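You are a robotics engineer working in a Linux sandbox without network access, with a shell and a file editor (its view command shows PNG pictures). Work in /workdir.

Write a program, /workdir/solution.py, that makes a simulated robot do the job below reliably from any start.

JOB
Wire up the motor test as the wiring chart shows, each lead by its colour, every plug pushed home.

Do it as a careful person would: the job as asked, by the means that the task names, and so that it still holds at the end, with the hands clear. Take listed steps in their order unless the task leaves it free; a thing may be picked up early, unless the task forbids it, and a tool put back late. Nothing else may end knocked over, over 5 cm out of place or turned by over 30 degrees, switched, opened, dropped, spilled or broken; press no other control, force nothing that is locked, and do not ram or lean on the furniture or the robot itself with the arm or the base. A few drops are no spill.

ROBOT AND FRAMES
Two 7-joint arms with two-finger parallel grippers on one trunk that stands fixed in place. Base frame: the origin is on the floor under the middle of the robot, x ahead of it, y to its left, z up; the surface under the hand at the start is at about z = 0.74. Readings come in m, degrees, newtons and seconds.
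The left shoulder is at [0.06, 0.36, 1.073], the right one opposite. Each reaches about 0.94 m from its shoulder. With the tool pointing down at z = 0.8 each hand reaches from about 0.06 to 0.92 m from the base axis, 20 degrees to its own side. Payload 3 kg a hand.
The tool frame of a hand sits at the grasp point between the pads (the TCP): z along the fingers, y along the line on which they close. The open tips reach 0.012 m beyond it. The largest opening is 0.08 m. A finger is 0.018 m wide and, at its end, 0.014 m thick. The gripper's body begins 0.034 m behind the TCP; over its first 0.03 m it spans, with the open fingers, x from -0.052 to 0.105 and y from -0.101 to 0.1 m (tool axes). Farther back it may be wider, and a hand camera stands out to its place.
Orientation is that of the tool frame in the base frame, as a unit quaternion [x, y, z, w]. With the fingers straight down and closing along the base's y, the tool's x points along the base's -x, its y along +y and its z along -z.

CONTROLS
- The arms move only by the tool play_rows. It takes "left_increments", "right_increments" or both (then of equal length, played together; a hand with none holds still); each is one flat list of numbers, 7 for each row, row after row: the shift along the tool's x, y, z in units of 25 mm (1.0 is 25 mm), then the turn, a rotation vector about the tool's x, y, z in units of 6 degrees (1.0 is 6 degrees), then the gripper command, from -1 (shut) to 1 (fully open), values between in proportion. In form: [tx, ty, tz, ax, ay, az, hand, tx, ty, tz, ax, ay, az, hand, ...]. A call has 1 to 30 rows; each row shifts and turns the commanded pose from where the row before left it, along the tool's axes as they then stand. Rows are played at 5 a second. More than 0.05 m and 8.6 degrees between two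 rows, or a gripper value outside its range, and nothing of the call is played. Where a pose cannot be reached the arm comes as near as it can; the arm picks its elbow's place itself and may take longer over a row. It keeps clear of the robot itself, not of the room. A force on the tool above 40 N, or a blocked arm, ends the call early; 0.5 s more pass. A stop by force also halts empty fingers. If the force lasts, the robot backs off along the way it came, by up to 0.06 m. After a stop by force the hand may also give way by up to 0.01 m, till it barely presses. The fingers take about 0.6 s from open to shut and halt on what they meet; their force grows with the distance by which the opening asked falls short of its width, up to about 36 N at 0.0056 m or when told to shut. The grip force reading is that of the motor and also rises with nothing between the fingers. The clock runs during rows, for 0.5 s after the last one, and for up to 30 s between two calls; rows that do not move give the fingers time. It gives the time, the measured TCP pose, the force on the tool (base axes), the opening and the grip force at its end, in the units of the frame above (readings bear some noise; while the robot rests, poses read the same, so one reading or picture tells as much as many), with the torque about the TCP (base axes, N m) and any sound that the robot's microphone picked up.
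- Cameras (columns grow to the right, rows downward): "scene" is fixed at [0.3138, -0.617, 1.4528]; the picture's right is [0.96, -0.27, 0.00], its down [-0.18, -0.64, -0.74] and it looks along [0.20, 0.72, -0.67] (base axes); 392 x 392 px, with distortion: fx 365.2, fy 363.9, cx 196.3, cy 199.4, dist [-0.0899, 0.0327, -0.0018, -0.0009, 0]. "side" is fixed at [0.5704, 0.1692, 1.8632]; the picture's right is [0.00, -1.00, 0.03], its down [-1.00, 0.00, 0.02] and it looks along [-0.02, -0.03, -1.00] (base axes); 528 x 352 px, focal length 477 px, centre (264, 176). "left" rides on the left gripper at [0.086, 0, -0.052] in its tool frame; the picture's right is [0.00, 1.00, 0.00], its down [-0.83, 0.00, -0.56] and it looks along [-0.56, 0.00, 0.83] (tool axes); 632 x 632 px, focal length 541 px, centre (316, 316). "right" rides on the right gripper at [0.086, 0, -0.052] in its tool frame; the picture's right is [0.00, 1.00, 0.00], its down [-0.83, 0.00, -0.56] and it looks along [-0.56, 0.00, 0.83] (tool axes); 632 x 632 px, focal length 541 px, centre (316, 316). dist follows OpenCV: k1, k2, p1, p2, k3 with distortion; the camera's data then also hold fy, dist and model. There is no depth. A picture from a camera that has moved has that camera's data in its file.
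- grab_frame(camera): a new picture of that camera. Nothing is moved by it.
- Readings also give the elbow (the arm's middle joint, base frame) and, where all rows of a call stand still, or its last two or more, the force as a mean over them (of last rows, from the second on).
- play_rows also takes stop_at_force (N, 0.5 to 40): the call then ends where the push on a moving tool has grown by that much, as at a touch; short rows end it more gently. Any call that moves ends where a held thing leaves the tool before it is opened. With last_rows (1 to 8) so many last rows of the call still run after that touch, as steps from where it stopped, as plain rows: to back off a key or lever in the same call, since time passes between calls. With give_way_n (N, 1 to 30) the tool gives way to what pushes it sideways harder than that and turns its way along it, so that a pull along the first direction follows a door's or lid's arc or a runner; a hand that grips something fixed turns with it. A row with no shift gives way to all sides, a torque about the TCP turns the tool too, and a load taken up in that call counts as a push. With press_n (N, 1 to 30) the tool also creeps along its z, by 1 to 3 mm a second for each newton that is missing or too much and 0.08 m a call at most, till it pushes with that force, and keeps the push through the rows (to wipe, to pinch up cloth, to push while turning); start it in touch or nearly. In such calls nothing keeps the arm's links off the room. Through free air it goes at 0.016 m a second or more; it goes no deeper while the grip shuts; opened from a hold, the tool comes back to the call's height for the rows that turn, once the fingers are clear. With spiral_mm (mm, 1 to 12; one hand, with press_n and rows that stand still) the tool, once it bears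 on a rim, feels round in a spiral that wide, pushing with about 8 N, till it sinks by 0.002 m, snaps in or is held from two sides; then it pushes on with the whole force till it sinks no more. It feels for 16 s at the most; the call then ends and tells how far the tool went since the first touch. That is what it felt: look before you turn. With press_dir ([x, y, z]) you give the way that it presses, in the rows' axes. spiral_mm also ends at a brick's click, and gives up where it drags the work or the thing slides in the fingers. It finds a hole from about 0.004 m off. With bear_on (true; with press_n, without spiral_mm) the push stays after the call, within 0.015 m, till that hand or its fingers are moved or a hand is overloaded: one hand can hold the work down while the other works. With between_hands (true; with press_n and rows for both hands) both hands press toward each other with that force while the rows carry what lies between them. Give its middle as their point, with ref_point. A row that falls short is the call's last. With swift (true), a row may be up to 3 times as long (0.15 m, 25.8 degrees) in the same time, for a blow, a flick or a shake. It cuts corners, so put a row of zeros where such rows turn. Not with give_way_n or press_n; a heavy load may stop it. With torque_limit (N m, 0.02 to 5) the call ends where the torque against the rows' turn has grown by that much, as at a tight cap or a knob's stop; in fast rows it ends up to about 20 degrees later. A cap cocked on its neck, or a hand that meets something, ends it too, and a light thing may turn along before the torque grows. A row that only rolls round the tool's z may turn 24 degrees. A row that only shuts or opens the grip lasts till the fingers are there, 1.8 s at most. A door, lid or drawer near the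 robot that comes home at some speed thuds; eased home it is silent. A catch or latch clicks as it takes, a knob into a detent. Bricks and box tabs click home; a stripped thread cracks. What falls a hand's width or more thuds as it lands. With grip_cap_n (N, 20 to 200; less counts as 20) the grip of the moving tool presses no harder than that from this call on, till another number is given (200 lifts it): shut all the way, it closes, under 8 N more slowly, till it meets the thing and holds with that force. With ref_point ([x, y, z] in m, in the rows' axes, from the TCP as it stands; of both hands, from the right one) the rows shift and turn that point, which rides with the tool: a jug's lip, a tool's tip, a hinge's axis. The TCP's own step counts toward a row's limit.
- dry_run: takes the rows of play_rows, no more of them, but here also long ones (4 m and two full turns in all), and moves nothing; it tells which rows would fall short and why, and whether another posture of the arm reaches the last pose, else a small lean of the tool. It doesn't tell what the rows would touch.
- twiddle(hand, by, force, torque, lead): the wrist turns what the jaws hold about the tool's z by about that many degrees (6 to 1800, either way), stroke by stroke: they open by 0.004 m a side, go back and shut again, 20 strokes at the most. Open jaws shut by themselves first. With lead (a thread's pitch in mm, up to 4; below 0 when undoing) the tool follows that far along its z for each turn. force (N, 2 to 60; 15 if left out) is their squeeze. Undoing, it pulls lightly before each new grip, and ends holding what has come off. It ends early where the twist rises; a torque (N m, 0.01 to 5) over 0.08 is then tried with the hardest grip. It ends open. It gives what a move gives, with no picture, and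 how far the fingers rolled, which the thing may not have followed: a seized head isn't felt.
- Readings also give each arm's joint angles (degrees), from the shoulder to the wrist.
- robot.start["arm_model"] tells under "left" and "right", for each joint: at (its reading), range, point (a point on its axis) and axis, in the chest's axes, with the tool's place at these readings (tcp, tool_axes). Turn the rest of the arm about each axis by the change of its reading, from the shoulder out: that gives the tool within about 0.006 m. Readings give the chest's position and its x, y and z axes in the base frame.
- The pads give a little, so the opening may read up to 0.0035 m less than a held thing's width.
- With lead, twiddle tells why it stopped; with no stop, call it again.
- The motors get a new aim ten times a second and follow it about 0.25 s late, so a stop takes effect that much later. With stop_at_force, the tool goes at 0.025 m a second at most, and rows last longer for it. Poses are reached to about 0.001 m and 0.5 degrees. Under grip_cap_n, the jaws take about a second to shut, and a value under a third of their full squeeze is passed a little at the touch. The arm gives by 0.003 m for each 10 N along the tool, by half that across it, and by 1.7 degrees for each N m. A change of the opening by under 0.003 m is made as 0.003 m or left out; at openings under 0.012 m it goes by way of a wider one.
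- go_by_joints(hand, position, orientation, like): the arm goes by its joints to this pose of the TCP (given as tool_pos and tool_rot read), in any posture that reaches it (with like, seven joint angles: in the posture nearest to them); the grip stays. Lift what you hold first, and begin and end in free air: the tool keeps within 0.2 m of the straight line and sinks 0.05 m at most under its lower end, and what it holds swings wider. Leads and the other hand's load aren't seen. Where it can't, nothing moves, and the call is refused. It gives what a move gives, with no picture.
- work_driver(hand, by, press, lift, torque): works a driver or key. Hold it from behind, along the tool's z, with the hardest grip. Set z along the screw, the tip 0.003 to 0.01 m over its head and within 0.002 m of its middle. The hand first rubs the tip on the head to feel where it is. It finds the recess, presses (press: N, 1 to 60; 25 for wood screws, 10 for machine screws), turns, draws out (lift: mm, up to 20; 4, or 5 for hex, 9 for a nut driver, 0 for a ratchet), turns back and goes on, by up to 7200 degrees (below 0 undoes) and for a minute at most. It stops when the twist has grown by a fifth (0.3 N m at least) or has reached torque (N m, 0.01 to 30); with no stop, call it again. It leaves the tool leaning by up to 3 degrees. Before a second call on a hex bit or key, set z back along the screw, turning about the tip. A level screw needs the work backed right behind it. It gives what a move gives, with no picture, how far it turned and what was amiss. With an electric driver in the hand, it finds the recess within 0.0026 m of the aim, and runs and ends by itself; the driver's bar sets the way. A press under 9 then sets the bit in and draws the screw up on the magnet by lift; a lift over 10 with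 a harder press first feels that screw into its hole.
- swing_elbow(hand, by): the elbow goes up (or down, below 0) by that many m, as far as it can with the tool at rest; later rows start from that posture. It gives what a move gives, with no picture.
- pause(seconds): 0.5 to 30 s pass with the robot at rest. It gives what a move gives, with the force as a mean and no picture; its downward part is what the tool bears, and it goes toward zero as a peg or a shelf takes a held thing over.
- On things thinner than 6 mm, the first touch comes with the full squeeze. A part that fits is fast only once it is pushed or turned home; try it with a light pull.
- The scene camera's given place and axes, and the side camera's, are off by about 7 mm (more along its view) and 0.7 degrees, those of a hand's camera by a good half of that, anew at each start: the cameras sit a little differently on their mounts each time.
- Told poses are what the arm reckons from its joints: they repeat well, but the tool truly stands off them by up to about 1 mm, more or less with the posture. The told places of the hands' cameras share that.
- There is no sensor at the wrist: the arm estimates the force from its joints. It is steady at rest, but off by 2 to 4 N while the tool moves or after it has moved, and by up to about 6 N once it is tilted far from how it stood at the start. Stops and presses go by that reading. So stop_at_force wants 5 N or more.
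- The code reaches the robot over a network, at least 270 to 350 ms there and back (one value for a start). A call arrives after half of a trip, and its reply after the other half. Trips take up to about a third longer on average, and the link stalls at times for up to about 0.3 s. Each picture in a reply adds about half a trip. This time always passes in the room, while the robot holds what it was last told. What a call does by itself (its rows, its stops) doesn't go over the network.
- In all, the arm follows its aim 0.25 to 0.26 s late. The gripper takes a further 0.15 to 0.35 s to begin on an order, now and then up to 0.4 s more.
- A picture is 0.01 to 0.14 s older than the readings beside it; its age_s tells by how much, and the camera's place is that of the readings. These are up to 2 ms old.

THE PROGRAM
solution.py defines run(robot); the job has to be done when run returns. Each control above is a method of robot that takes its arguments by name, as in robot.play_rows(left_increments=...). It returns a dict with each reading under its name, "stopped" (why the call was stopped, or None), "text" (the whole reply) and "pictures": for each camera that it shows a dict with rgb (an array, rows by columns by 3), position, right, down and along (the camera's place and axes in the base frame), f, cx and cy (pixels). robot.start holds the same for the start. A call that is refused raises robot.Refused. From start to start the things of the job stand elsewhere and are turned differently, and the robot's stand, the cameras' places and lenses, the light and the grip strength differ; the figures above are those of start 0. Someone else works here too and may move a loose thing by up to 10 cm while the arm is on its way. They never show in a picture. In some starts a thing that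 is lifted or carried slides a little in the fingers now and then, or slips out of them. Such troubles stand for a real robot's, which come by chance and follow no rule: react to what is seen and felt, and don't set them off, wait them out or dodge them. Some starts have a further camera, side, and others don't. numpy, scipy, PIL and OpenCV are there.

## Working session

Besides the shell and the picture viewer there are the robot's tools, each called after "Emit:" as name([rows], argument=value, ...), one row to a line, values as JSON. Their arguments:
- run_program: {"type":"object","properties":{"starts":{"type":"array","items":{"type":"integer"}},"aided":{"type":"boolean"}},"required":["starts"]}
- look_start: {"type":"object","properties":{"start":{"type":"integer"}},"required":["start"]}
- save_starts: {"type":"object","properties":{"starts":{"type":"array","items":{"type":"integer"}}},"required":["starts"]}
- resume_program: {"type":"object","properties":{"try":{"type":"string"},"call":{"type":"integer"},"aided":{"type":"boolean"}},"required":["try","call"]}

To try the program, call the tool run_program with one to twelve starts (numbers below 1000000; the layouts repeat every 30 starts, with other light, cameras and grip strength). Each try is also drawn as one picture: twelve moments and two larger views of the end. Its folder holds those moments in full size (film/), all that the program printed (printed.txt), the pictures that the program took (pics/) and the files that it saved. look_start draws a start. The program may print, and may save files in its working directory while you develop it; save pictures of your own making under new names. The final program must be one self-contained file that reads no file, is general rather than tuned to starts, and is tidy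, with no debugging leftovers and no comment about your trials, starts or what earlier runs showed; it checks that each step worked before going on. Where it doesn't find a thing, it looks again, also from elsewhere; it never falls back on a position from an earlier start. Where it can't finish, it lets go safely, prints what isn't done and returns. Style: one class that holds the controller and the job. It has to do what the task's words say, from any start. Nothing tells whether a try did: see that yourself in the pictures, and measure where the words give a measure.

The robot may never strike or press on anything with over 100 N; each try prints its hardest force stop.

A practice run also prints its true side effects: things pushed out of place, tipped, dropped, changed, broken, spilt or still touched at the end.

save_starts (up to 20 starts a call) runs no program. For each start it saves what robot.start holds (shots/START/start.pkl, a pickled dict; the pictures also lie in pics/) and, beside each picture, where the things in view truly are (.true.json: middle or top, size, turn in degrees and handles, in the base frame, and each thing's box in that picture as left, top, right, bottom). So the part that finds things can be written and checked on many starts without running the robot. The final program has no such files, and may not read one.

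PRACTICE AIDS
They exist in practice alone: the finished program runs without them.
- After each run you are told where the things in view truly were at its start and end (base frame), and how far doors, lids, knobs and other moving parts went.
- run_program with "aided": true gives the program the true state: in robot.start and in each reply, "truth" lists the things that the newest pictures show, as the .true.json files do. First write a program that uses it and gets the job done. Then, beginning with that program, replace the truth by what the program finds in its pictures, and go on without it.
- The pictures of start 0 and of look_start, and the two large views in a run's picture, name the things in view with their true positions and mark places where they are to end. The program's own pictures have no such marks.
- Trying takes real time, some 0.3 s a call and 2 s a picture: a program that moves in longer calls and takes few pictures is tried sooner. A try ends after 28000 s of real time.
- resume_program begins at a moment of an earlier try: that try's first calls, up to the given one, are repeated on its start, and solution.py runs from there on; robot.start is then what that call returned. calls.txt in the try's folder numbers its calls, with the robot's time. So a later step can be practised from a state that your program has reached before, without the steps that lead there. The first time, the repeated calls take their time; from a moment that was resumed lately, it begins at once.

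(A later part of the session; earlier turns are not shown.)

View /workdir/v/a.png

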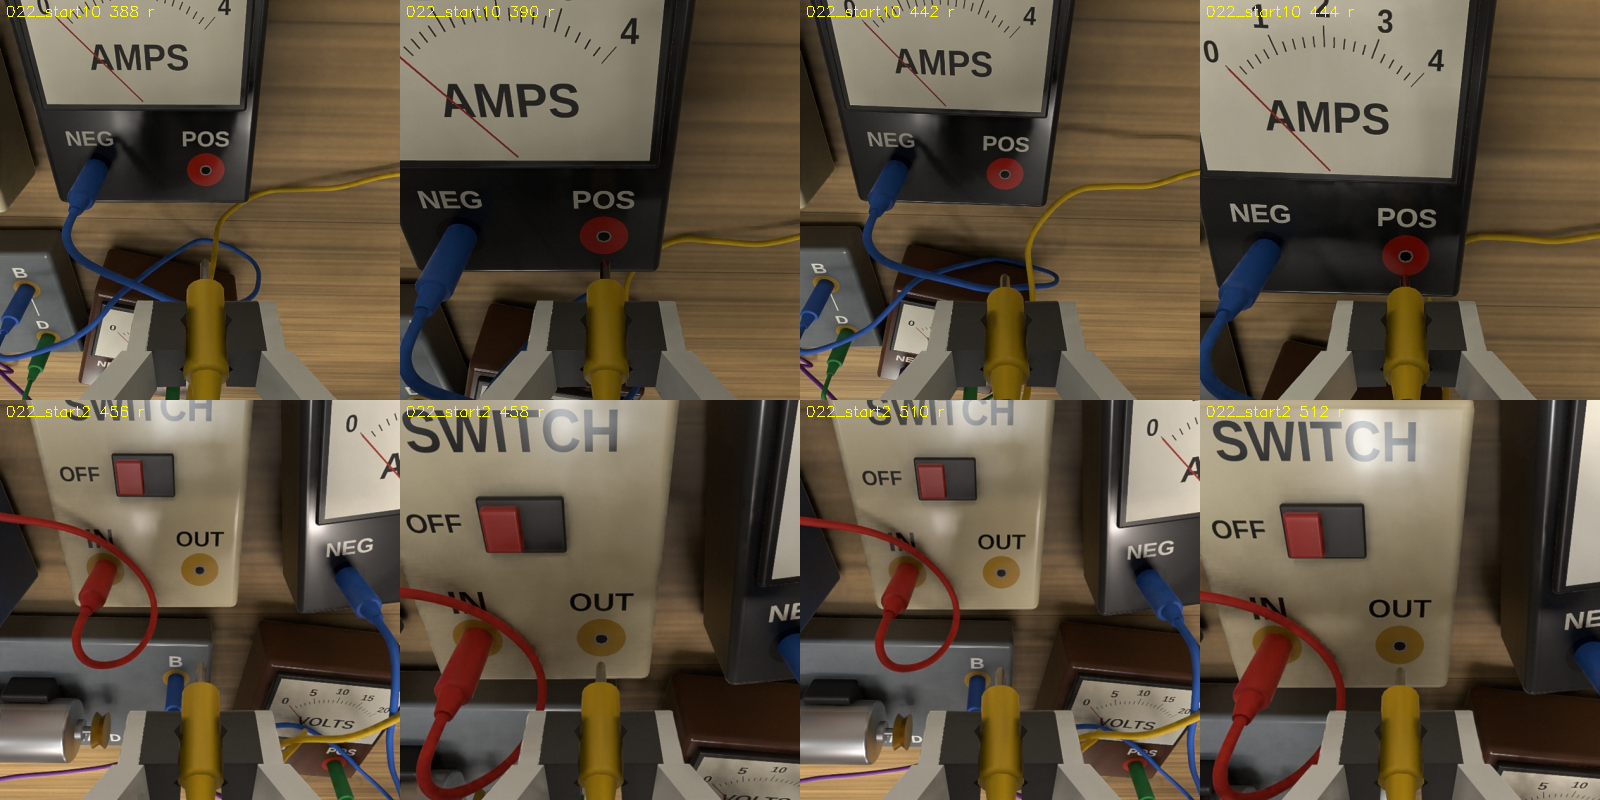

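```bash
cd /workdir; wc -l src/*.py; cat src/a_head.py src/b_motion.py
```

```text
  170 src/a_head.py
  187 src/b_motion.py
  476 src/c_vision.py
  669 src/d_job.py
   45 src/z_dev.py
 1547 total
"""Wires up the motor test as its wiring chart shows.

The hand cameras find the boxes, the leads and the chart. Each plug is picked off the table across
its barrel, turned in the air till it points along the fingers (the other hand holds its pin
meanwhile), aimed at its socket by sight and touch, and pressed home.

Lengths are in metres, angles in degrees. A hand's attitude is (yaw, roll, tilt) from "fingers down,
camera toward the robot". A plug is placed by the middle of its barrel's front face and by its axis,
which points to the tip of the pin.
"""
from itertools import combinations, product
from types import SimpleNamespace as Thing

import cv2
import numpy as np
from scipy.optimize import least_squares, minimize
from scipy.spatial import cKDTree
from scipy.spatial.transform import Rotation

SIDE = {"left": 1, "right": -1}
OTHER = {"left": "right", "right": "left"}
UP = np.array([0.0, 0.0, 1.0])
DOWN = np.diag([-1.0, 1.0, -1.0])
CAMERA_PLACE = np.array([0.0864, 0.0, -0.052])
CAMERA_AXIS = np.array([-0.5627, 0.0, 0.8267])
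TABLE = 0.74
WORKTOP = (0.2, 0.88, -0.7, 0.75)
RADIUS, BARREL, PIN = 0.006, 0.028, 0.014
LYING = TABLE + RADIUS
BITE = 0.0092           # how far beyond the TCP a barrel is taken from the table
PROUD = 0.021           # how far beyond the TCP a barrel's face stands for plugging
HANG = 0.47             # from the TCP down to the tip of a lead's other plug
REACH = 0.785           # from the shoulder, with the fingers down
TURNING_HEIGHT = 1.03

# Spots on a plug's outline: how far ahead of the barrel's face, the radius there, the angle round
# the axis, and the way that the edge faces (0 sideways, 1 ahead, -1 back).
OUTLINE = {
    "sides": [(-length, RADIUS, side * 90, 0) for side in (-1, 1) for length in np.linspace(0.001, 0.026, 12)],
    "face": [(0, RADIUS, side * angle, 1) for side in (-1, 1) for angle in range(24, 70, 7)],
    "back": [(-BARREL, 0.0058, side * angle, -1) for side in (-1, 1) for angle in (44, 52, 60, 68)],
    "pin": [(length, min(0.00183, 0.001 + 0.3 * (PIN - length)), side * 90, 0)
            for side in (-1, 1) for length in np.linspace(0.0005, 0.0135, 14)],
    "tip": [(PIN, 0.0009, angle, 1) for angle in (-45, -20, 1, 20, 45)]}
SPOTS = np.concatenate(list(OUTLINE.values()))
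PARTS = np.array([part for part, spots in OUTLINE.items() for _ in spots])
ON_PIN = SPOTS[:, 0] > 0

# Colours as chroma, (r - g, g - b) / (r + g + b), once the table is balanced to WOOD_RGB.
WOOD_RGB = np.array([1.25, 1.0, 0.675])
WOOD = np.array([0.082, 0.108])
LEADS = {"black": (0.02, 0.03), "red": (0.47, 0.045), "yellow": (0.105, 0.295),
         "blue": (-0.125, -0.215), "green": (-0.29, 0.245), "purple": (0.17, -0.21)}
# Paints of the boxes: chroma, and brightness as a share of the table's.
PAINTS = {"blue": (-0.13, -0.22, 0.6), "cream": (0.02, 0.07, 1.6), "black": (0.02, 0.03, 0.3),
          "brown": (0.17, 0.05, 0.5), "grey": (-0.015, 0.0, 0.95), "white": (0.015, 0.04, 1.7),
          "red": (0.47, 0.02, 0.8), "brass": (0.11, 0.24, 1.1)}
# Boxes in their own axes, x away from the reader. Areas are (x0, x1, y0, y1).
METER = dict(top=0.791, body=(-0.022, 0.1, -0.051, 0.051), humps=[],
             marks=[("white", (0.037, 0.097, -0.043, 0.043))],
             sockets={"NEG": (0, 0.028, "black"), "POS": (0, -0.028, "red")})
BOXES = {
    "supply": dict(top=0.811, paint="blue", body=(-0.025, 0.101, -0.069, 0.069),
                   humps=[(0.827, (0.045, 0.073, -0.052, -0.024))],
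                   marks=[("black", (0.047, 0.071, -0.049, -0.027))],
                   sockets={"NEG": (0, 0.035, "black"), "POS": (0, -0.035, "red")}),
    "switch": dict(top=0.791, paint="cream", body=(-0.025, 0.082, -0.044, 0.044),
                   humps=[(0.805, (0.036, 0.06, -0.016, 0.016))],
                   marks=[("black", (0.039, 0.057, -0.013, 0.013)),
                          ("red", (0.042, 0.057, -0.001, 0.01))],
                   sockets={"IN": (0, 0.024, "brass"), "OUT": (0, -0.024, "brass")}),
    "ammeter": dict(METER, paint="black"),
    "voltmeter": dict(METER, paint="brown"),
    "stand": dict(top=0.773, paint="grey", body=(-0.054, 0.064, -0.121, 0.121), marks=[],
                  humps=[(0.825, (-0.02, 0.031, -0.06, 0.045))],
                  sockets={"A": (0.03, 0.095, "brass"), "B": (0.03, -0.095, "brass"),
                           "C": (-0.03, 0.095, "brass"), "D": (-0.03, -0.095, "brass")}),
}
GROUNDS = sorted({TABLE, *(box["top"] for box in BOXES.values())})
BACK_ROW = ["supply NEG", "supply POS", "switch IN", "switch OUT", "ammeter NEG", "ammeter POS"]


class Setback(Exception):
    """A step did not work."""


class Slid(Setback):
    """A held plug is not where it was thought to be."""


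class Moved(Setback):
    """A box is not where it was."""


def unit(vector):
    return vector / (np.linalg.norm(vector, axis=-1, keepdims=True) + 1e-12)


def span(a, b):
    """Distance between two places as seen from above."""
    return float(np.hypot(a[0] - b[0], a[1] - b[1]))


def heading(angle):
    return np.array([np.cos(np.radians(angle)), np.sin(np.radians(angle)), 0.0])


def bearing(vector):
    return float(np.degrees(np.arctan2(vector[1], vector[0])))


def wrap(angle):
    return (angle + 180) % 360 - 180


def turned(yaw, roll=0.0, tilt=0.0):
    return Rotation.from_euler("ZXY", [yaw, roll, tilt], degrees=True).as_matrix()


def tool_axes(attitude):
    return turned(*attitude) @ DOWN


def goal(place, attitude, opening=None, step=0.045):
    return Thing(place=np.array(place, float), attitude=np.array(attitude, float),
                 opening=opening, step=step)


def lattice(xs, ys, z=0.0):
    x, y = np.meshgrid(xs, ys, indexing="ij")
    return np.stack([x, y, np.full(x.shape, z)], -1)


def within(points, area):
    x, y = points[..., 0], points[..., 1]
    return (x > area[0]) & (x < area[1]) & (y > area[2]) & (y < area[3])


def pixels(view, points):
    local = (points - view.place) @ view.axes
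    return local[..., :2] / np.maximum(local[..., 2:], 1e-3) * view.focal + view.centre


def on_plane(view, pixel, point, normal=UP):
    ray = view.axes @ np.append((np.asarray(pixel) - view.centre) / view.focal, 1.0)
    return view.place + ray * ((point - view.place) @ normal) / (ray @ normal)


def sample(image, where):
    """The image's values at pixel places of any shape; zero outside."""
    flat = np.asarray(where, "f4").reshape(-1, 2)
    padded = np.pad(flat, ((0, -len(flat) % 1024), (0, 0))).reshape(-1, 1024, 2)
    values = cv2.remap(image, padded, None, cv2.INTER_LINEAR)
    return values.reshape((-1,) + image.shape[2:])[:len(flat)].reshape(
        np.shape(where)[:-1] + image.shape[2:])


def blur(image, sigma):
    return cv2.GaussianBlur(np.asarray(image, "f4"), (0, 0), sigma)


def peaks(score, count, apart):
    """Indices of the highest separate maxima."""
    score = score.copy()
    for _ in range(count):
        i, j = np.unravel_index(score.argmax(), score.shape)
        yield i, j
        score[max(i - apart, 0):i + apart, max(j - apart, 0):j + apart] = -np.inf


class Wiring:
    """The controller of both arms, and the job."""

    def __init__(self, robot):
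        self.robot = robot
        self.state = robot.start
        self.opening = {hand: self.width(hand) for hand in SIDE}
        self.cameras = {}
        self.boxes = {}
        self.chart = {}
        self.overview = []
        self.home = {}
        self.held = {}
        self.laid = {}
        self.cables = {}
        self.clutter = np.zeros((0, 3))
        self.misses = []
        self.tip_error = dict.fromkeys(SIDE, 0.002)
        self.stuck = set()

    # ------------------------------------------------------------------ moving

    def place(self, hand):
        return np.array(self.state[hand + "_tool_pos"], float)

    def axes(self, hand):
        return Rotation.from_quat(self.state[hand + "_tool_rot"]).as_matrix()

    def attitude(self, hand):
        yaw, roll, tilt = Rotation.from_matrix(self.axes(hand) @ DOWN).as_euler("ZXY", degrees=True)
        return np.array([self.wrist_yaw(hand, yaw), roll, tilt])

    def width(self, hand):
        return self.state[hand + "_opening"]

    def force(self, hand):
        return np.array(self.state[hand + "_ft_force"], float)

    @staticmethod
    def wrist_yaw(hand, yaw):
        """The same yaw, counted the way round that the wrist can turn."""
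        return SIDE[hand] * ((SIDE[hand] * yaw + 237.5) % 360 - 237.5)

    @staticmethod
    def shoulder(hand):
        return np.array([0.06, 0.36 * SIDE[hand], 1.073])

    def yaw_range(self, hand, place):
        """The inward yaws that the wrist allows with the fingers down."""
        swing = -SIDE[hand] * bearing(place - self.shoulder(hand))
        return max(-192 - swing, -232), min(102 - swing, 117)

    def reaches(self, hand, place, yaw=None):
        low, high = self.yaw_range(hand, place)
        return (0.31 < span(place, self.shoulder(hand)) < REACH
                and (yaw is None or low <= SIDE[hand] * self.wrist_yaw(hand, yaw) <= high))

    def row(self, hand, shift=(0, 0, 0), turn=(0, 0, 0)):
        return [*(np.asarray(shift) / 0.025), *(np.asarray(turn) / 6), self.opening[hand] / 0.04 - 1]

    def rows_to(self, hand, goals):
        place, attitude, axes, rows = self.place(hand), self.attitude(hand), self.axes(hand), []
        for target in goals:
            if target.opening is not None:
                self.opening[hand] = target.opening
            shift, turn = target.place - place, target.attitude - attitude
            angle = np.hypot(turn[0], turn[2]) + abs(turn[1])
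            count = max(1, int(np.ceil(max(np.linalg.norm(shift) / target.step, angle / 8.3))))
            for k in range(1, count + 1):
                new = tool_axes(attitude + turn * k / count)
                rows.append(self.row(hand, axes.T @ shift / count,
                                     Rotation.from_matrix(axes.T @ new).as_rotvec(degrees=True)))
                axes = new
            place, attitude = target.place, target.attitude
        return rows

    def play(self, rows, settle=0, **options):
        """Plays the rows of one hand or both; tells whether all of them ran."""
        count = max(len(some) for some in rows.values()) + settle
        rows = {hand: some + [self.row(hand)] * (count - len(some)) for hand, some in rows.items()}
        for first in range(0, count, 30):
            flat = {hand + "_increments": [float(v) for row in some[first:first + 30] for v in row]
                    for hand, some in rows.items()}
            try:
                self.state = self.robot.play_rows(**flat, **options)
            except self.robot.Refused as refusal:
                raise Setback(f"a move was refused: {refusal}") from None
            if self.state["stopped"]:
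                note("STOP", self.state["stopped"][:260])  #D
                return False
        return True

    def move(self, plan, settle=0, **options):
        """Takes each hand in the plan through its goals; tells whether all arrived."""
        ran = self.play({hand: self.rows_to(hand, goals) for hand, goals in plan.items()},
                        settle, **options)
        for hand, goals in plan.items():  #D
            note("   move", hand, goals[-1].place, goals[-1].attitude.round(), "err", ((self.place(hand) - goals[-1].place) * 1000).round(1), "F", self.force(hand), "w", self.width(hand), "q", np.round(self.state[hand + "_joint angles"]).astype(int))  #D
        return ran and all(self.is_at(hand, goals[-1]) for hand, goals in plan.items())

    def is_at(self, hand, target):
        return (np.linalg.norm(self.place(hand) - target.place) < 0.012
                and np.abs(self.attitude(hand) - target.attitude).max() < 3)

    def must_move(self, plan, settle=0):
        if not self.move(plan, settle):
            raise Setback("an arm did not get where it was sent")

    def set_fingers(self, hand, opening):
        self.opening[hand] = opening
        self.play({hand: [self.row(hand)] * 2})
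        if opening == 0 and self.state[hand + "_grasp_force"] < 15:
            self.play({hand: [self.row(hand)] * 3})
        note("   fingers", hand, opening, self.width(hand), self.state[hand + "_grasp_force"])  #D
        return self.width(hand)

    def aloft(self, hand, target, height=0.97):
        """Goals that take a hand up, over and down to the target."""
        here, goals = self.place(hand), []
        if span(here, target.place) > 0.03 or np.abs(self.attitude(hand) - target.attitude).max() > 15:
            if here[2] < height - 0.02:
                goals.append(goal([*here[:2], height], self.attitude(hand)))
            if target.place[2] < height:
                goals.append(goal([*target.place[:2], height], target.attitude, target.opening))
        return goals + [target]

    @staticmethod
    def parking(hand):
        """Where a hand waits, out of the other one's way and turned so that it can help."""
        return goal([0.42, 0.48 * SIDE[hand], 1.1], (-90 * SIDE[hand], 0, 0))

    def twists(self, hand, target):
        """Whether rows to this goal would roll the upper arm far from its posture with the elbow up."""
        return (abs(self.state[hand + "_joint angles"][2]) > 22
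                or abs(target.attitude[0] - self.attitude(hand)[0]) > 60)

    def swing_to(self, hand, target):
        """Goes by the joints to a goal in free air, into the posture with the elbow up."""
        swing = -SIDE[hand] * bearing(target.place - self.shoulder(hand))
        try:
            self.state = self.robot.go_by_joints(
                hand=hand, position=target.place.tolist(),
                orientation=Rotation.from_matrix(tool_axes(target.attitude)).as_quat().tolist(),
                like=[swing, 0, 0, 130, 0, 50, float(swing + SIDE[hand] * target.attitude[0])])
            note("   swing", hand, target.place, target.attitude.round(), np.round(self.state[hand + "_joint angles"]).astype(int), self.state["stopped"])  #D
        except self.robot.Refused as refusal:
            note("SWING REFUSED", hand, target.place, target.attitude, refusal)  #D
            return False
        return self.is_at(hand, target)

    def untwist(self, hand):
        """Lifts a hand and brings it into an easy posture."""
        self.rise(hand, 0.97)
        easy = goal(self.place(hand), (35 * SIDE[hand], 0, 0))
        if self.twists(hand, easy):
            self.swing_to(hand, easy)

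    def rise(self, hand, height):
        here = self.place(hand)
        if here[2] < height - 0.02:
            self.move({hand: [goal([*here[:2], height], self.attitude(hand), step=0.03)]})

    def send(self, hand, target, by_joints=False):
        """Sends a hand through free air to a goal; tells whether it arrived."""
        for stuck in (False, True):
            if stuck or by_joints or self.twists(hand, target):
                self.rise(hand, 0.97)
                self.swing_to(hand, goal([*target.place[:2], max(target.place[2], 0.97)], target.attitude))
            if (self.is_at(hand, target) and target.opening is None) or self.move({hand: self.aloft(hand, target)}):
                return True
        return False

    def visit(self, hand, target):
        """Sends one hand out of the way and the other to a goal; tells whether that one arrived."""
        parking = self.parking(OTHER[hand])
        self.send(OTHER[hand], parking, not self.is_at(OTHER[hand], parking))
        return self.send(hand, target)

    def clear_hands(self):
        for hand in sorted(SIDE, key=lambda hand: -SIDE[hand] * self.place(hand)[1]):
            self.send(hand, goal(self.parking(hand).place, (0, 0, 0)))

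    @staticmethod
    def viewpoint(point, distance, yaw=0.0, tilt=22.0, opening=0.044):
        axes = tool_axes((yaw, 0, tilt))
        return goal(point - axes @ (CAMERA_AXIS * distance + CAMERA_PLACE), (yaw, 0, tilt), opening)
```

```bash
cd /workdir; sed -n 1,420p src/d_job.py
```

```text
    # ------------------------------------------------------------------ survey

    def photograph(self, targets):
        """Sends hands to viewpoints and takes a picture with each."""
        if any(self.twists(hand, target) for hand, target in targets.items()):
            self.clear_hands()
        self.move({hand: self.aloft(hand, target) for hand, target in targets.items()})
        return [self.snapshot(hand) for hand in targets]

    def survey(self):
        """Looks over the table and notes where the boxes, the leads and the loose plugs are."""
        shots = []
        for x, ys, tilt in ((0.62, (0.47, -0.36), 22), (0.68, (0.24, -0.1), 22), (0.53, (0.2, -0.14), 3)):
            shots += self.photograph({hand: self.viewpoint(np.array([x, y, LYING]), 0.5, tilt=tilt)
                                      for hand, y in zip(SIDE, ys)})
        if not self.cameras:
            self.cameras = {hand: self.calibrate([s for s in shots if s.hand == hand]) for hand in SIDE}
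        self.overview = [self.develop(shot) for shot in shots]
        further = [(0.6, 0.17), (0.74, 0.3), (0.55, 0.33)]
        while not self.find_boxes(self.overview):
            if not further:
                raise Setback("the boxes were not found")
            x, y = further.pop(0)
            self.overview += map(self.develop, self.photograph(
                {hand: self.viewpoint(np.array([x, y - 0.34 * (hand == "right"), LYING]), 0.46, tilt=12)
                 for hand in SIDE}))
        self.map_table()
        if not self.chart:
            self.consult_chart()

    def consult_chart(self):
        foot = np.mean([self.socket(name) for name in BACK_ROW], 0) + [0.2, 0, 0.07]
        for hand, shift, distance in (("left", 0, 0.52), ("right", 0, 0.52), ("left", 0.06, 0.46),
                                      ("right", -0.06, 0.58)):
            self.visit(hand, self.viewpoint(foot + [0, shift, 0], distance, -12 * SIDE[hand], -12))
            self.chart = self.read_chart(self.look(hand), foot)
            note(self.chart)  #D
            if self.chart:
                return
        raise Setback("the wiring chart could not be read")

    def map_table(self):
        """Notes where the overview shows clutter or no table, and where each lead lies."""
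        floor = lattice(np.arange(0.16, 0.92, 0.002), np.arange(-0.62, 0.72, 0.002), TABLE)
        bare, seen = np.zeros(floor.shape[:2], bool), np.zeros(floor.shape[:2], bool)
        cables = {colour: np.zeros(floor.shape[:2], bool) for colour in LEADS}
        for view in self.overview:
            where = pixels(view, floor)
            shown = sample(view.free * self.off_solids(view), where) > 0.99
            tones = sample(view.tones, where)
            shares = {colour: sample(self.share(view, colour), where) > 0.3 for colour in LEADS}
            wooden = (np.linalg.norm(tones[..., :2] - WOOD, axis=2) < 0.045) & (tones[..., 2] > -0.5)
            odd = cv2.morphologyEx((shown & ~wooden).astype("u1"), cv2.MORPH_OPEN, np.ones((9, 9))) > 0
            bare |= shown & ~odd
            seen |= shown
            for colour, share in shares.items():
                cables[colour] |= shown & share & ~odd
        self.clutter = floor[::3, ::3][(seen & ~bare)[::3, ::3]]
        self.cables = {colour: floor[lies & bare] for colour, lies in cables.items()}

    # ------------------------------------------------------------------ room for the hands

    def solids(self):
        """The boxes and the seated plugs as (origin, yaw, area, top)."""
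        for name, box in self.boxes.items():
            for top, area in [(BOXES[name]["top"], BOXES[name]["body"])] + BOXES[name]["humps"]:
                yield box.place, box.yaw, area, top
        for name in self.home:
            place = self.socket(name)
            yield place, 0, (-0.007, 0.007, -0.007, 0.007), place[2] + 0.042

    def gap(self, points):
        """Distance from each point to the nearest solid, sideways or down."""
        least = np.full(points.shape[:-1], 1.0)
        for origin, yaw, (x0, x1, y0, y1), top in self.solids():
            x, y, _ = np.moveaxis((points - origin) @ turned(yaw), -1, 0)
            beside = np.hypot(np.maximum(np.maximum(x0 - x, x - x1), 0), np.maximum(np.maximum(y0 - y, y - y1), 0))
            least = np.minimum(least, np.where(beside > 0, np.maximum(beside, points[..., 2] - top),
                                               points[..., 2] - top))
        return least

    @staticmethod
    def hand_points(place, attitude, opening):
        """Points on the underside of a hand: fingers first, then palm, bracket and camera."""
        fingers = [(x, side * (opening / 2 + y), z) for x in (-0.009, 0.009) for side in (-1, 1)
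                   for y, z in ((0, 0.012), (0.013, 0.011), (0.018, -0.008), (0.026, -0.025))]
        palm = [(x, y, z) for y in np.linspace(-0.1, 0.1, 21)
                for x, z in ((-0.012, -0.034), (0.012, -0.034), (-0.024, -0.05), (0.024, -0.05))]
        rest = [(x, y, z) for y in (-0.016, 0, 0.016) for x, z in (
            (-0.052, -0.046), (-0.03, -0.046), (0.09, -0.048), (0.072, -0.06), (0.106, -0.072))]
        return place + np.array(fingers + palm + rest) @ tool_axes(attitude).T

    @staticmethod
    def nearest(points, others):
        """Distance from each point to the nearest of the others, as seen from above."""
        return cKDTree(others[:, :2]).query(points[..., :2])[0] if len(others) else np.ones(points.shape[:-1])

    def plugging_yaw(self, hand, name, anchor):
        """The yaw in which a hand has room at a socket and lets the cable fall clear of the others.

        The cable leaves by the hand's back, which should face the robot and the lead's other end.
        """
        place = self.socket(name) + UP * PROUD
        low, high = self.yaw_range(hand, place)

        def cost(yaw):
            room = self.gap(self.hand_points(place, (yaw, 0, 0), 0.024)[16:]).min()
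            away = abs(wrap(yaw - bearing(anchor - place)))
            return (1e4 * max(0.008 - room, 0) + 0.06 * abs(SIDE[hand] * yaw - 60) + 0.3 * abs(wrap(yaw - 180))
                    + 0.4 * span(anchor, place) * away + 0.5 * max(away - 110, 0))

        return min(SIDE[hand] * np.arange(max(low + 15, -200), high - 5, 5), key=cost)

    @staticmethod
    def turning_place(hand, wish):
        """The place nearest to the wish in which both wrists can do their part in turning a plug."""
        x = np.clip(wish[0], 0.44, 0.55)
        return np.array([x, SIDE[hand] * np.clip(SIDE[hand] * wish[1], 0.4 - 0.62 * x, 0.28), TURNING_HEIGHT])

    def free_spot(self, hand, colour, anchor, sockets):
        """Open table within the cable's reach of the anchor, from where a hand can serve a socket."""
        spots = lattice(np.arange(0.3, 0.76, 0.02), np.arange(-0.42, 0.48, 0.02), LYING).reshape(-1, 3)
        lying = [points for other, points in self.cables.items() if other != colour]
        room = np.minimum(self.gap(spots * [1, 1, 0]), self.nearest(spots, self.clutter) + 0.04)
        apart = self.nearest(spots, np.concatenate(lying + [np.zeros((0, 3))]))
        takers = [h for h in SIDE if any(self.reaches(h, self.socket(name)) for name in sockets)]

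        def cost(k):
            spot, length = spots[k], span(spots[k], anchor)
            served = any(self.reaches(h, spot - [0.03, 0, 0], bearing(anchor - spot)) for h in takers)
            turning = self.turning_place(hand, spot + 0.17 * heading(bearing(anchor - spot)))
            return (100 * max(0.11 - room[k], 0) + 200 * max(0.07 - room[k], 0) + 60 * max(0.06 - apart[k], 0)
                    + 200 * max(length - 0.32, 0) + 5 * abs(length - 0.24) + 50 * max(0.34 - spot[0], 0)
                    + 200 * max(span(spot, turning) - 0.23, 0) + 20 * (not served)
                    + 200 * max(abs(span(spot, self.shoulder(hand)) - 0.49) - 0.15, 0))

        best = min(range(len(spots)), key=cost)
        note("spot", spots[best], "cost %.1f room %.3f apart %.3f anchor %.3f" % (cost(best), room[best], apart[best], span(spots[best], anchor)))  #D
        return spots[best]

    # ------------------------------------------------------------------ picking up

    def open_sockets(self, colour):
        return [name for name in self.chart[colour] if name not in self.home]

    def anchor(self, colour):
        """Where the other end of a lead is: in its socket, or where it was laid."""
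        seated = [name for name in self.chart[colour] if name in self.home]
        return self.socket(seated[0]) if seated else self.laid.get(colour)

    def sight_plugs(self, views, colour, least=0.4, grounds=(TABLE,)):
        """The loose plugs of a colour that the views show at least so clearly, each once."""
        plugs = [plug for view, ground in product(views, grounds) for plug in self.find_plugs(view, colour, ground)]
        kept = []
        for plug in sorted(plugs, key=lambda p: -p.score):
            if (plug.score > least and any(self.reaches(hand, plug.front) for hand in SIDE)
                    and all(span(self.middle(plug), self.middle(other)) > 0.02 for other in kept)):
                kept.append(plug)
        return kept[:len(self.open_sockets(colour))]

    @staticmethod
    def middle(plug):
        return plug.front - plug.axis * BARREL / 2

    def hindrance(self, plug, slide):
        """How much of other leads lies on a plug, or bulks beside it, where the pads would take it."""
        view, frame = plug.view, turned(bearing(plug.axis))
        xs = np.linspace(-0.01, 0.01, 15) + slide
        others = np.max([self.share(view, colour) for colour in LEADS if colour != plug.colour], 0)

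        def seen(image, ys, lift):
            return sample(image, pixels(view, self.middle(plug) + lattice(xs, ys, lift) @ frame.T))

        across = seen(others, np.linspace(-0.004, 0.004, 7), 0.004).mean()
        anything = np.maximum(others, self.share(view, plug.colour))
        beside = max(seen(anything, side * np.linspace(0.009, 0.024, 11), 0).mean() for side in (-1, 1))
        return 60 * max(across - 0.02, 0) + 3 * beside + 30 * max(beside - 0.3, 0)

    def grasps(self, plug, hands=SIDE):
        """Ways to take a plug, each with a cost; a flipped grasp only serves to lay it elsewhere."""
        sockets, ways = self.open_sockets(plug.colour), []
        for slide in (0, -0.004):
            hindrance = self.hindrance(plug, slide) - 200 * slide
            for hand, flip, skew, roll in product(hands, (0, 180), (0, -12, 12, -24, 24), (0, -3, 3, -6, 6)):
                attitude = np.array([self.wrist_yaw(hand, bearing(-plug.axis) + flip + skew), roll, 0])
                place = self.middle(plug) + plug.axis * slide - tool_axes(attitude)[:, 2] * BITE
                if not self.reaches(hand, place, attitude[0]):
                    continue
                opening = 0.02 + 0.0004 * abs(skew)
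                points = self.hand_points(place, attitude, opening)
                gaps = self.gap(points)
                room = min(gaps[:16].min() - 0.001, gaps[16:].min())
                if room < -0.001:
                    continue
                stretch = min(span(self.socket(name), self.shoulder(hand)) for name in sockets)
                direct = not flip and stretch < REACH
                cost = (hindrance + abs(skew) / 12 + abs(roll) / 4 + 1500 * max(0.004 - room, 0) + 8 * (not direct)
                        + 5 * (1 - plug.score) + 2 * span(place, self.shoulder(hand))
                        + 100 * direct * max(stretch - 0.73, 0) + 100 * max(-0.25 - SIDE[hand] * place[1], 0)
                        + min(0.3 * (self.nearest(points, self.clutter) < 0.008).sum(), 5)
                        + sum(6 for miss in self.misses if span(miss.place, place) < 0.012)
                        + sum(6 for miss in self.misses if span(miss.place, place) < 0.012
                              and np.abs(miss.attitude - attitude).max() < 10))
                ways.append(Thing(hand=hand, plug=plug, place=place, attitude=attitude, opening=opening,
                                  direct=direct, cost=cost))
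        return ways

    def best_grasp(self, plugs, hands=SIDE):
        return min((way for plug in plugs for way in self.grasps(plug, hands)), key=lambda way: way.cost, default=None)

    def search(self, colour):
        """Looks over the table, first where the lead is expected, till a plug can be taken."""
        expected = self.laid.get(colour)
        spots = [(0.45, 0.22), (0.45, -0.12), (0.66, 0.42), (0.66, -0.32), (0.7, 0.05), (0.4, 0.5), (0.4, -0.4)]
        if expected is not None:
            spots = [expected[:2] + [0.04, 0]] + sorted(spots, key=lambda spot: span(spot, expected))
        views = []
        for spot in spots:
            hand = min(SIDE, key=lambda h: (SIDE[h] * spot[1] < -0.2, min(
                span(self.socket(name), self.shoulder(h)) for name in self.open_sockets(colour))))
            self.visit(hand, self.viewpoint(np.array([*spot, LYING]), 0.4, tilt=15))
            views.append(self.look(hand))
            grasp = self.best_grasp(self.sight_plugs(views[-1:], colour))
            if grasp:
                return grasp
        grasp = self.best_grasp(self.sight_plugs(views, colour, 0.25, GROUNDS))
        if grasp is None:
            raise Setback(f"no {colour} plug could be found and taken")
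        return grasp

    def approach(self, colour):
        """Brings a hand over a loose plug of this colour and gives the grasp, as seen from there."""
        seen = [] if colour in self.laid else self.sight_plugs(self.overview, colour)
        grasp = self.best_grasp(seen) or self.search(colour)
        for _ in range(5):
            hand = grasp.hand
            hover = goal(grasp.place + UP * 0.1, (grasp.attitude[0], 0, 0), grasp.opening)
            if not self.visit(hand, hover):
                self.misses.append(grasp)
                raise Setback(f"the hand did not get over the {colour} plug")
            view = self.look(hand)
            grasp = self.best_grasp(self.sight_plugs([view], colour) or [
                plug for plug in self.find_plugs(view, colour, grasp.plug.ground)
                if span(self.middle(plug), self.middle(grasp.plug)) < 0.012])
            if grasp is None:
                grasp = self.search(colour)
            elif (grasp.hand == hand and span(grasp.place, hover.place) < 0.05
                  and abs(grasp.attitude[0] - hover.attitude[0]) < 50):
                return grasp
        raise Setback(f"the {colour} plug did not stay in sight")

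    def creep(self, hand, target):
        """Moves gently to a goal; tells whether nothing was in the way."""
        for _ in range(2):
            self.move({hand: [goal(target.place, target.attitude, step=0.005)]}, stop_at_force=10)
            if np.linalg.norm(self.place(hand) - target.place) < 0.0025:
                return True
        return False

    def take(self, grasp, run_up):
        """Comes down this far ahead of the grasp and slides to it, which shoves aside what lies close."""
        hand, landing = grasp.hand, grasp.place + run_up * grasp.plug.axis
        points = self.hand_points(landing, grasp.attitude, grasp.opening)
        if run_up and (self.gap(points).min() < 0.001 or self.nearest(points[:16], self.clutter).min() < 0.01):
            return False
        height = 0.07 if self.nearest(grasp.place, self.clutter) < 0.13 else 0.035
        back = [goal(self.place(hand) + UP * 0.02, self.attitude(hand), step=0.02)] if run_up else []
        self.must_move({hand: back + [goal(landing + UP * height, grasp.attitude, grasp.opening)]})
        if not self.creep(hand, goal(landing, grasp.attitude)) or (run_up and not self.creep(hand, grasp)):
            return False
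        if 0.008 < self.set_fingers(hand, 0) < 0.0128:
            return True
        self.set_fingers(hand, grasp.opening)
        return False

    def pick(self, colour):
        """Lifts a loose plug of this colour off the table and gives the grasp."""
        grasp = self.approach(colour)
        hand = grasp.hand
        note("grasp", colour, hand, grasp.place, grasp.attitude.round(), "cost %.1f score %.2f" % (grasp.cost, grasp.plug.score), self.middle(grasp.plug), round(bearing(grasp.plug.axis)), "TRUE", true_plugs(colour))  #D
        if not any(self.take(grasp, run_up) for run_up in (0, 0.042, -0.035)):
            self.misses.append(grasp)
            raise Setback(f"the fingers did not close on the {colour} plug alone")
        axes, way = self.axes(hand), np.sign(grasp.plug.axis @ self.axes(hand)[:, 0])
        middle = (self.middle(grasp.plug) - self.place(hand)) @ axes * [1, 0, 1]
        self.held[hand] = Thing(colour=colour, axis=np.array([way, 0, 0]), front=middle + [way * BARREL / 2, 0, 0])
        self.carry(hand, [goal(grasp.place + UP * 0.03, grasp.attitude, step=0.015),
                          goal([*self.lifting_spot(grasp)[:2], 0.97], (grasp.attitude[0], 0, 0), step=0.03)])
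        self.untwist(hand)
        return grasp

    def lifting_spot(self, grasp):
        """Where to lift a plug so that its cable drags no box along.

        A cable that touches the light voltmeter may lie under its edge and is drawn out sideways.
        """
        colour, meter = grasp.plug.colour, self.boxes["voltmeter"]
        if len(self.open_sockets(colour)) == 1:
            way = self.anchor(colour) - grasp.place
            return grasp.place + unit(way) * max(span(way, (0, 0)) - 0.24, 0)
        cable = (self.cables.get(colour, np.zeros((0, 3))) - meter.place) @ turned(meter.yaw)
        outside = self.on_box(meter, 0.1, -0.2)
        if (within(cable, (-0.01, 0.11, -0.066, -0.04)).any() and span(outside, grasp.place) < 0.3
                and self.reaches(grasp.hand, outside, grasp.attitude[0])):
            note("outward")  #D
            return outside
        return grasp.place - 0.04 * grasp.plug.axis

    def carry(self, hand, goals, others=None):
        """Moves a held plug and makes sure that it came along."""
        arrived = self.move({hand: goals, **(others or {})})
        if self.width(hand) < 0.007:
            raise Setback(f"the {self.held.pop(hand).colour} plug slipped out of the fingers")
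        if not arrived:
            raise Setback("an arm did not get where it was sent")

    def lay_out(self, hand, socket, later):
        """Peels a lead off the table and lands its free plug on open table near the first socket."""
        colour, start, shoulder = self.held[hand].colour, self.place(hand), self.shoulder(hand)
        spot = self.free_spot(hand, colour, socket, later)

        def above(point, height):
            way = heading(bearing(point - shoulder))
            reach = np.clip(span(point, shoulder) - 0.05, 0.28, 0.66 - 0.9 * max(height - 1.24, 0))
            return goal([*(shoulder + way * reach)[:2], height], (20 * SIDE[hand], 0, 0), step=0.035)

        self.cables.pop(colour, None)
        self.laid[colour] = spot
        self.carry(hand, [above(start, TABLE + HANG + 0.11), above(spot, TABLE + HANG + 0.11),
                          above(spot, TABLE + HANG + 0.01)])
        return self.turning_place(hand, spot + 0.17 * heading(bearing(socket - spot)))

    def put_down(self, hand):
        """Lays the held plug on open table, its back toward the lead's other end, and lets it go."""
        held = self.held[hand]
        anchor = self.anchor(held.colour)
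        anchor = self.place(hand) if anchor is None else anchor
        spot = self.free_spot(hand, held.colour, anchor, self.open_sockets(held.colour))
        low, high = self.yaw_range(hand, spot)
        yaw = self.wrist_yaw(hand, bearing(anchor - spot) + 180 * (held.axis[0] < -0.5))
        yaw = SIDE[hand] * np.clip(SIDE[hand] * yaw, low + 10, high - 10)
        depth = max(0.012, *(held.front[2] + held.axis[2] * length + radius
                             for length, radius in ((PIN, 0.002), (0, RADIUS), (-0.042, 0.004))))
        self.visit(hand, goal([*spot[:2], TABLE + depth + 0.04], (yaw, 0, 0)))
        self.creep(hand, goal([*spot[:2], TABLE + depth + 0.002], (yaw, 0, 0)))
        del self.held[hand]
        self.laid[held.colour] = spot
        self.set_fingers(hand, 0.026)
        clear = goal([*spot[:2], 0.87], (yaw, 0, 0), step=0.02)
        for opening, roll, tilt in ((0.08, 25, 25), (0.004, -25, -25), (None, 0, 0)):
            self.move({hand: [clear]})
            if opening is None or any(span(plug.front, spot) < 0.12
                                      for plug in self.find_plugs(self.look(hand), held.colour)):
                return
            note("shake")  #D
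            self.move({hand: [goal(clear.place, (yaw, roll, tilt), opening), goal(clear.place, (yaw, -roll, tilt))]})

    # ------------------------------------------------------------------ turning a plug in the hand

    def held_plug(self, hand):
        held, axes = self.held[hand], self.axes(hand)
        return Thing(colour=held.colour, front=self.place(hand) + axes @ held.front, axis=axes @ held.axis)

    def slant(self, hand):
        """The angle from the fingers to the held plug, counted toward the camera."""
        return bearing(self.held[hand].axis[::-2])

    def sits_well(self, hand):
        """Whether the held plug points along the fingers and stands out as far as it should."""
        held = self.held[hand]
        return (abs(self.slant(hand)) < 18 and abs(held.front[2] - PROUD) < 0.007
                and abs(self.middle(held)[0]) < 0.006)

    def refit(self, view, plug, leeway):
        """Corrects the place of a plug that is between a hand's fingers, if its face shows clearly."""
        side = view.tool_axes[:, 1]
        fit = self.fit_plug(view, plug, np.column_stack([plug.axis, side, np.cross(plug.axis, side)]), leeway)
        best = fit if fit.face > 0.45 else plug  #D
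        note("held", "score %.2f sides %.2f face %.2f" % (getattr(plug, "score", 0), fit.sides, fit.face), "front", ((best.front - view.tool) @ view.tool_axes * 1000).round(1), "slant %.1f" % np.degrees(np.arctan2(*(best.axis @ view.tool_axes)[::2])), "TRUE", [((np.array(c) - view.tool) @ view.tool_axes * 1000).round(1).tolist() + [y, t] for c, y, t in true_plugs(plug.colour) if span(c, view.tool) < 0.05 and abs(c[2] - view.tool[2]) < 0.04])  #D
        return fit if fit.face > 0.45 else plug

    def sight_held(self, hand):
        """Looks how the held plug sits between the pads by now; gives the view."""
        view, plug = self.look(hand), self.held_plug(hand)
        found = self.find_held(view, plug, range(-100, 101, 5))
        self.note_held(hand, self.refit(view, found if found.score > 1.3 else plug, (1, 1, 1, 0.1, 0.3)))
        return view

    def note_held(self, hand, plug):
        axes = self.axes(hand)
        self.held[hand] = Thing(colour=plug.colour, front=(plug.front - self.place(hand)) @ axes,
                                axis=unit(plug.axis @ axes * [1, 0, 1]))

    def turn_plug(self, hand, where):
        """Has the other hand hold the pin while this one takes the barrel from behind."""
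        helper, yaw = OTHER[hand], 90 * SIDE[hand]

        def pointing(plug):
            return bearing([-plug.axis[2], plug.axis[1] * -SIDE[hand]]) % 360

        def at_pin(plug, back):
            attitude = (yaw, 0, pointing(plug) - 200)
            return goal(plug.front + plug.axis * 0.004 - tool_axes(attitude)[:, 2] * (0.012 + back), attitude,
                        0.026, 0.045 if back else 0.02)

        wanted = Thing(front=where, axis=tool_axes((yaw, 0, 125))[:, 2])
        for _ in range(4):
            slant = self.slant(hand)
            if not -25 < slant < 108:
                raise Setback(f"the {self.held[hand].colour} plug lay the wrong way in the fingers")
            attitude = (yaw, 0, np.clip(125 - slant, 25, 125))
            self.carry(hand, [goal(where - tool_axes(attitude) @ self.held[hand].front, attitude, step=0.03)],
                       {helper: [at_pin(wanted, 0.2)]})
            self.sight_held(hand)
            plug = self.held_plug(hand)
            if abs(self.slant(hand) - slant) < 10:
                self.must_move({helper: [at_pin(plug, 0.03), at_pin(plug, 0)]})
                if 0.0012 < self.set_fingers(helper, 0) < 0.0045:
                    break
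                self.set_fingers(helper, 0.026)
```

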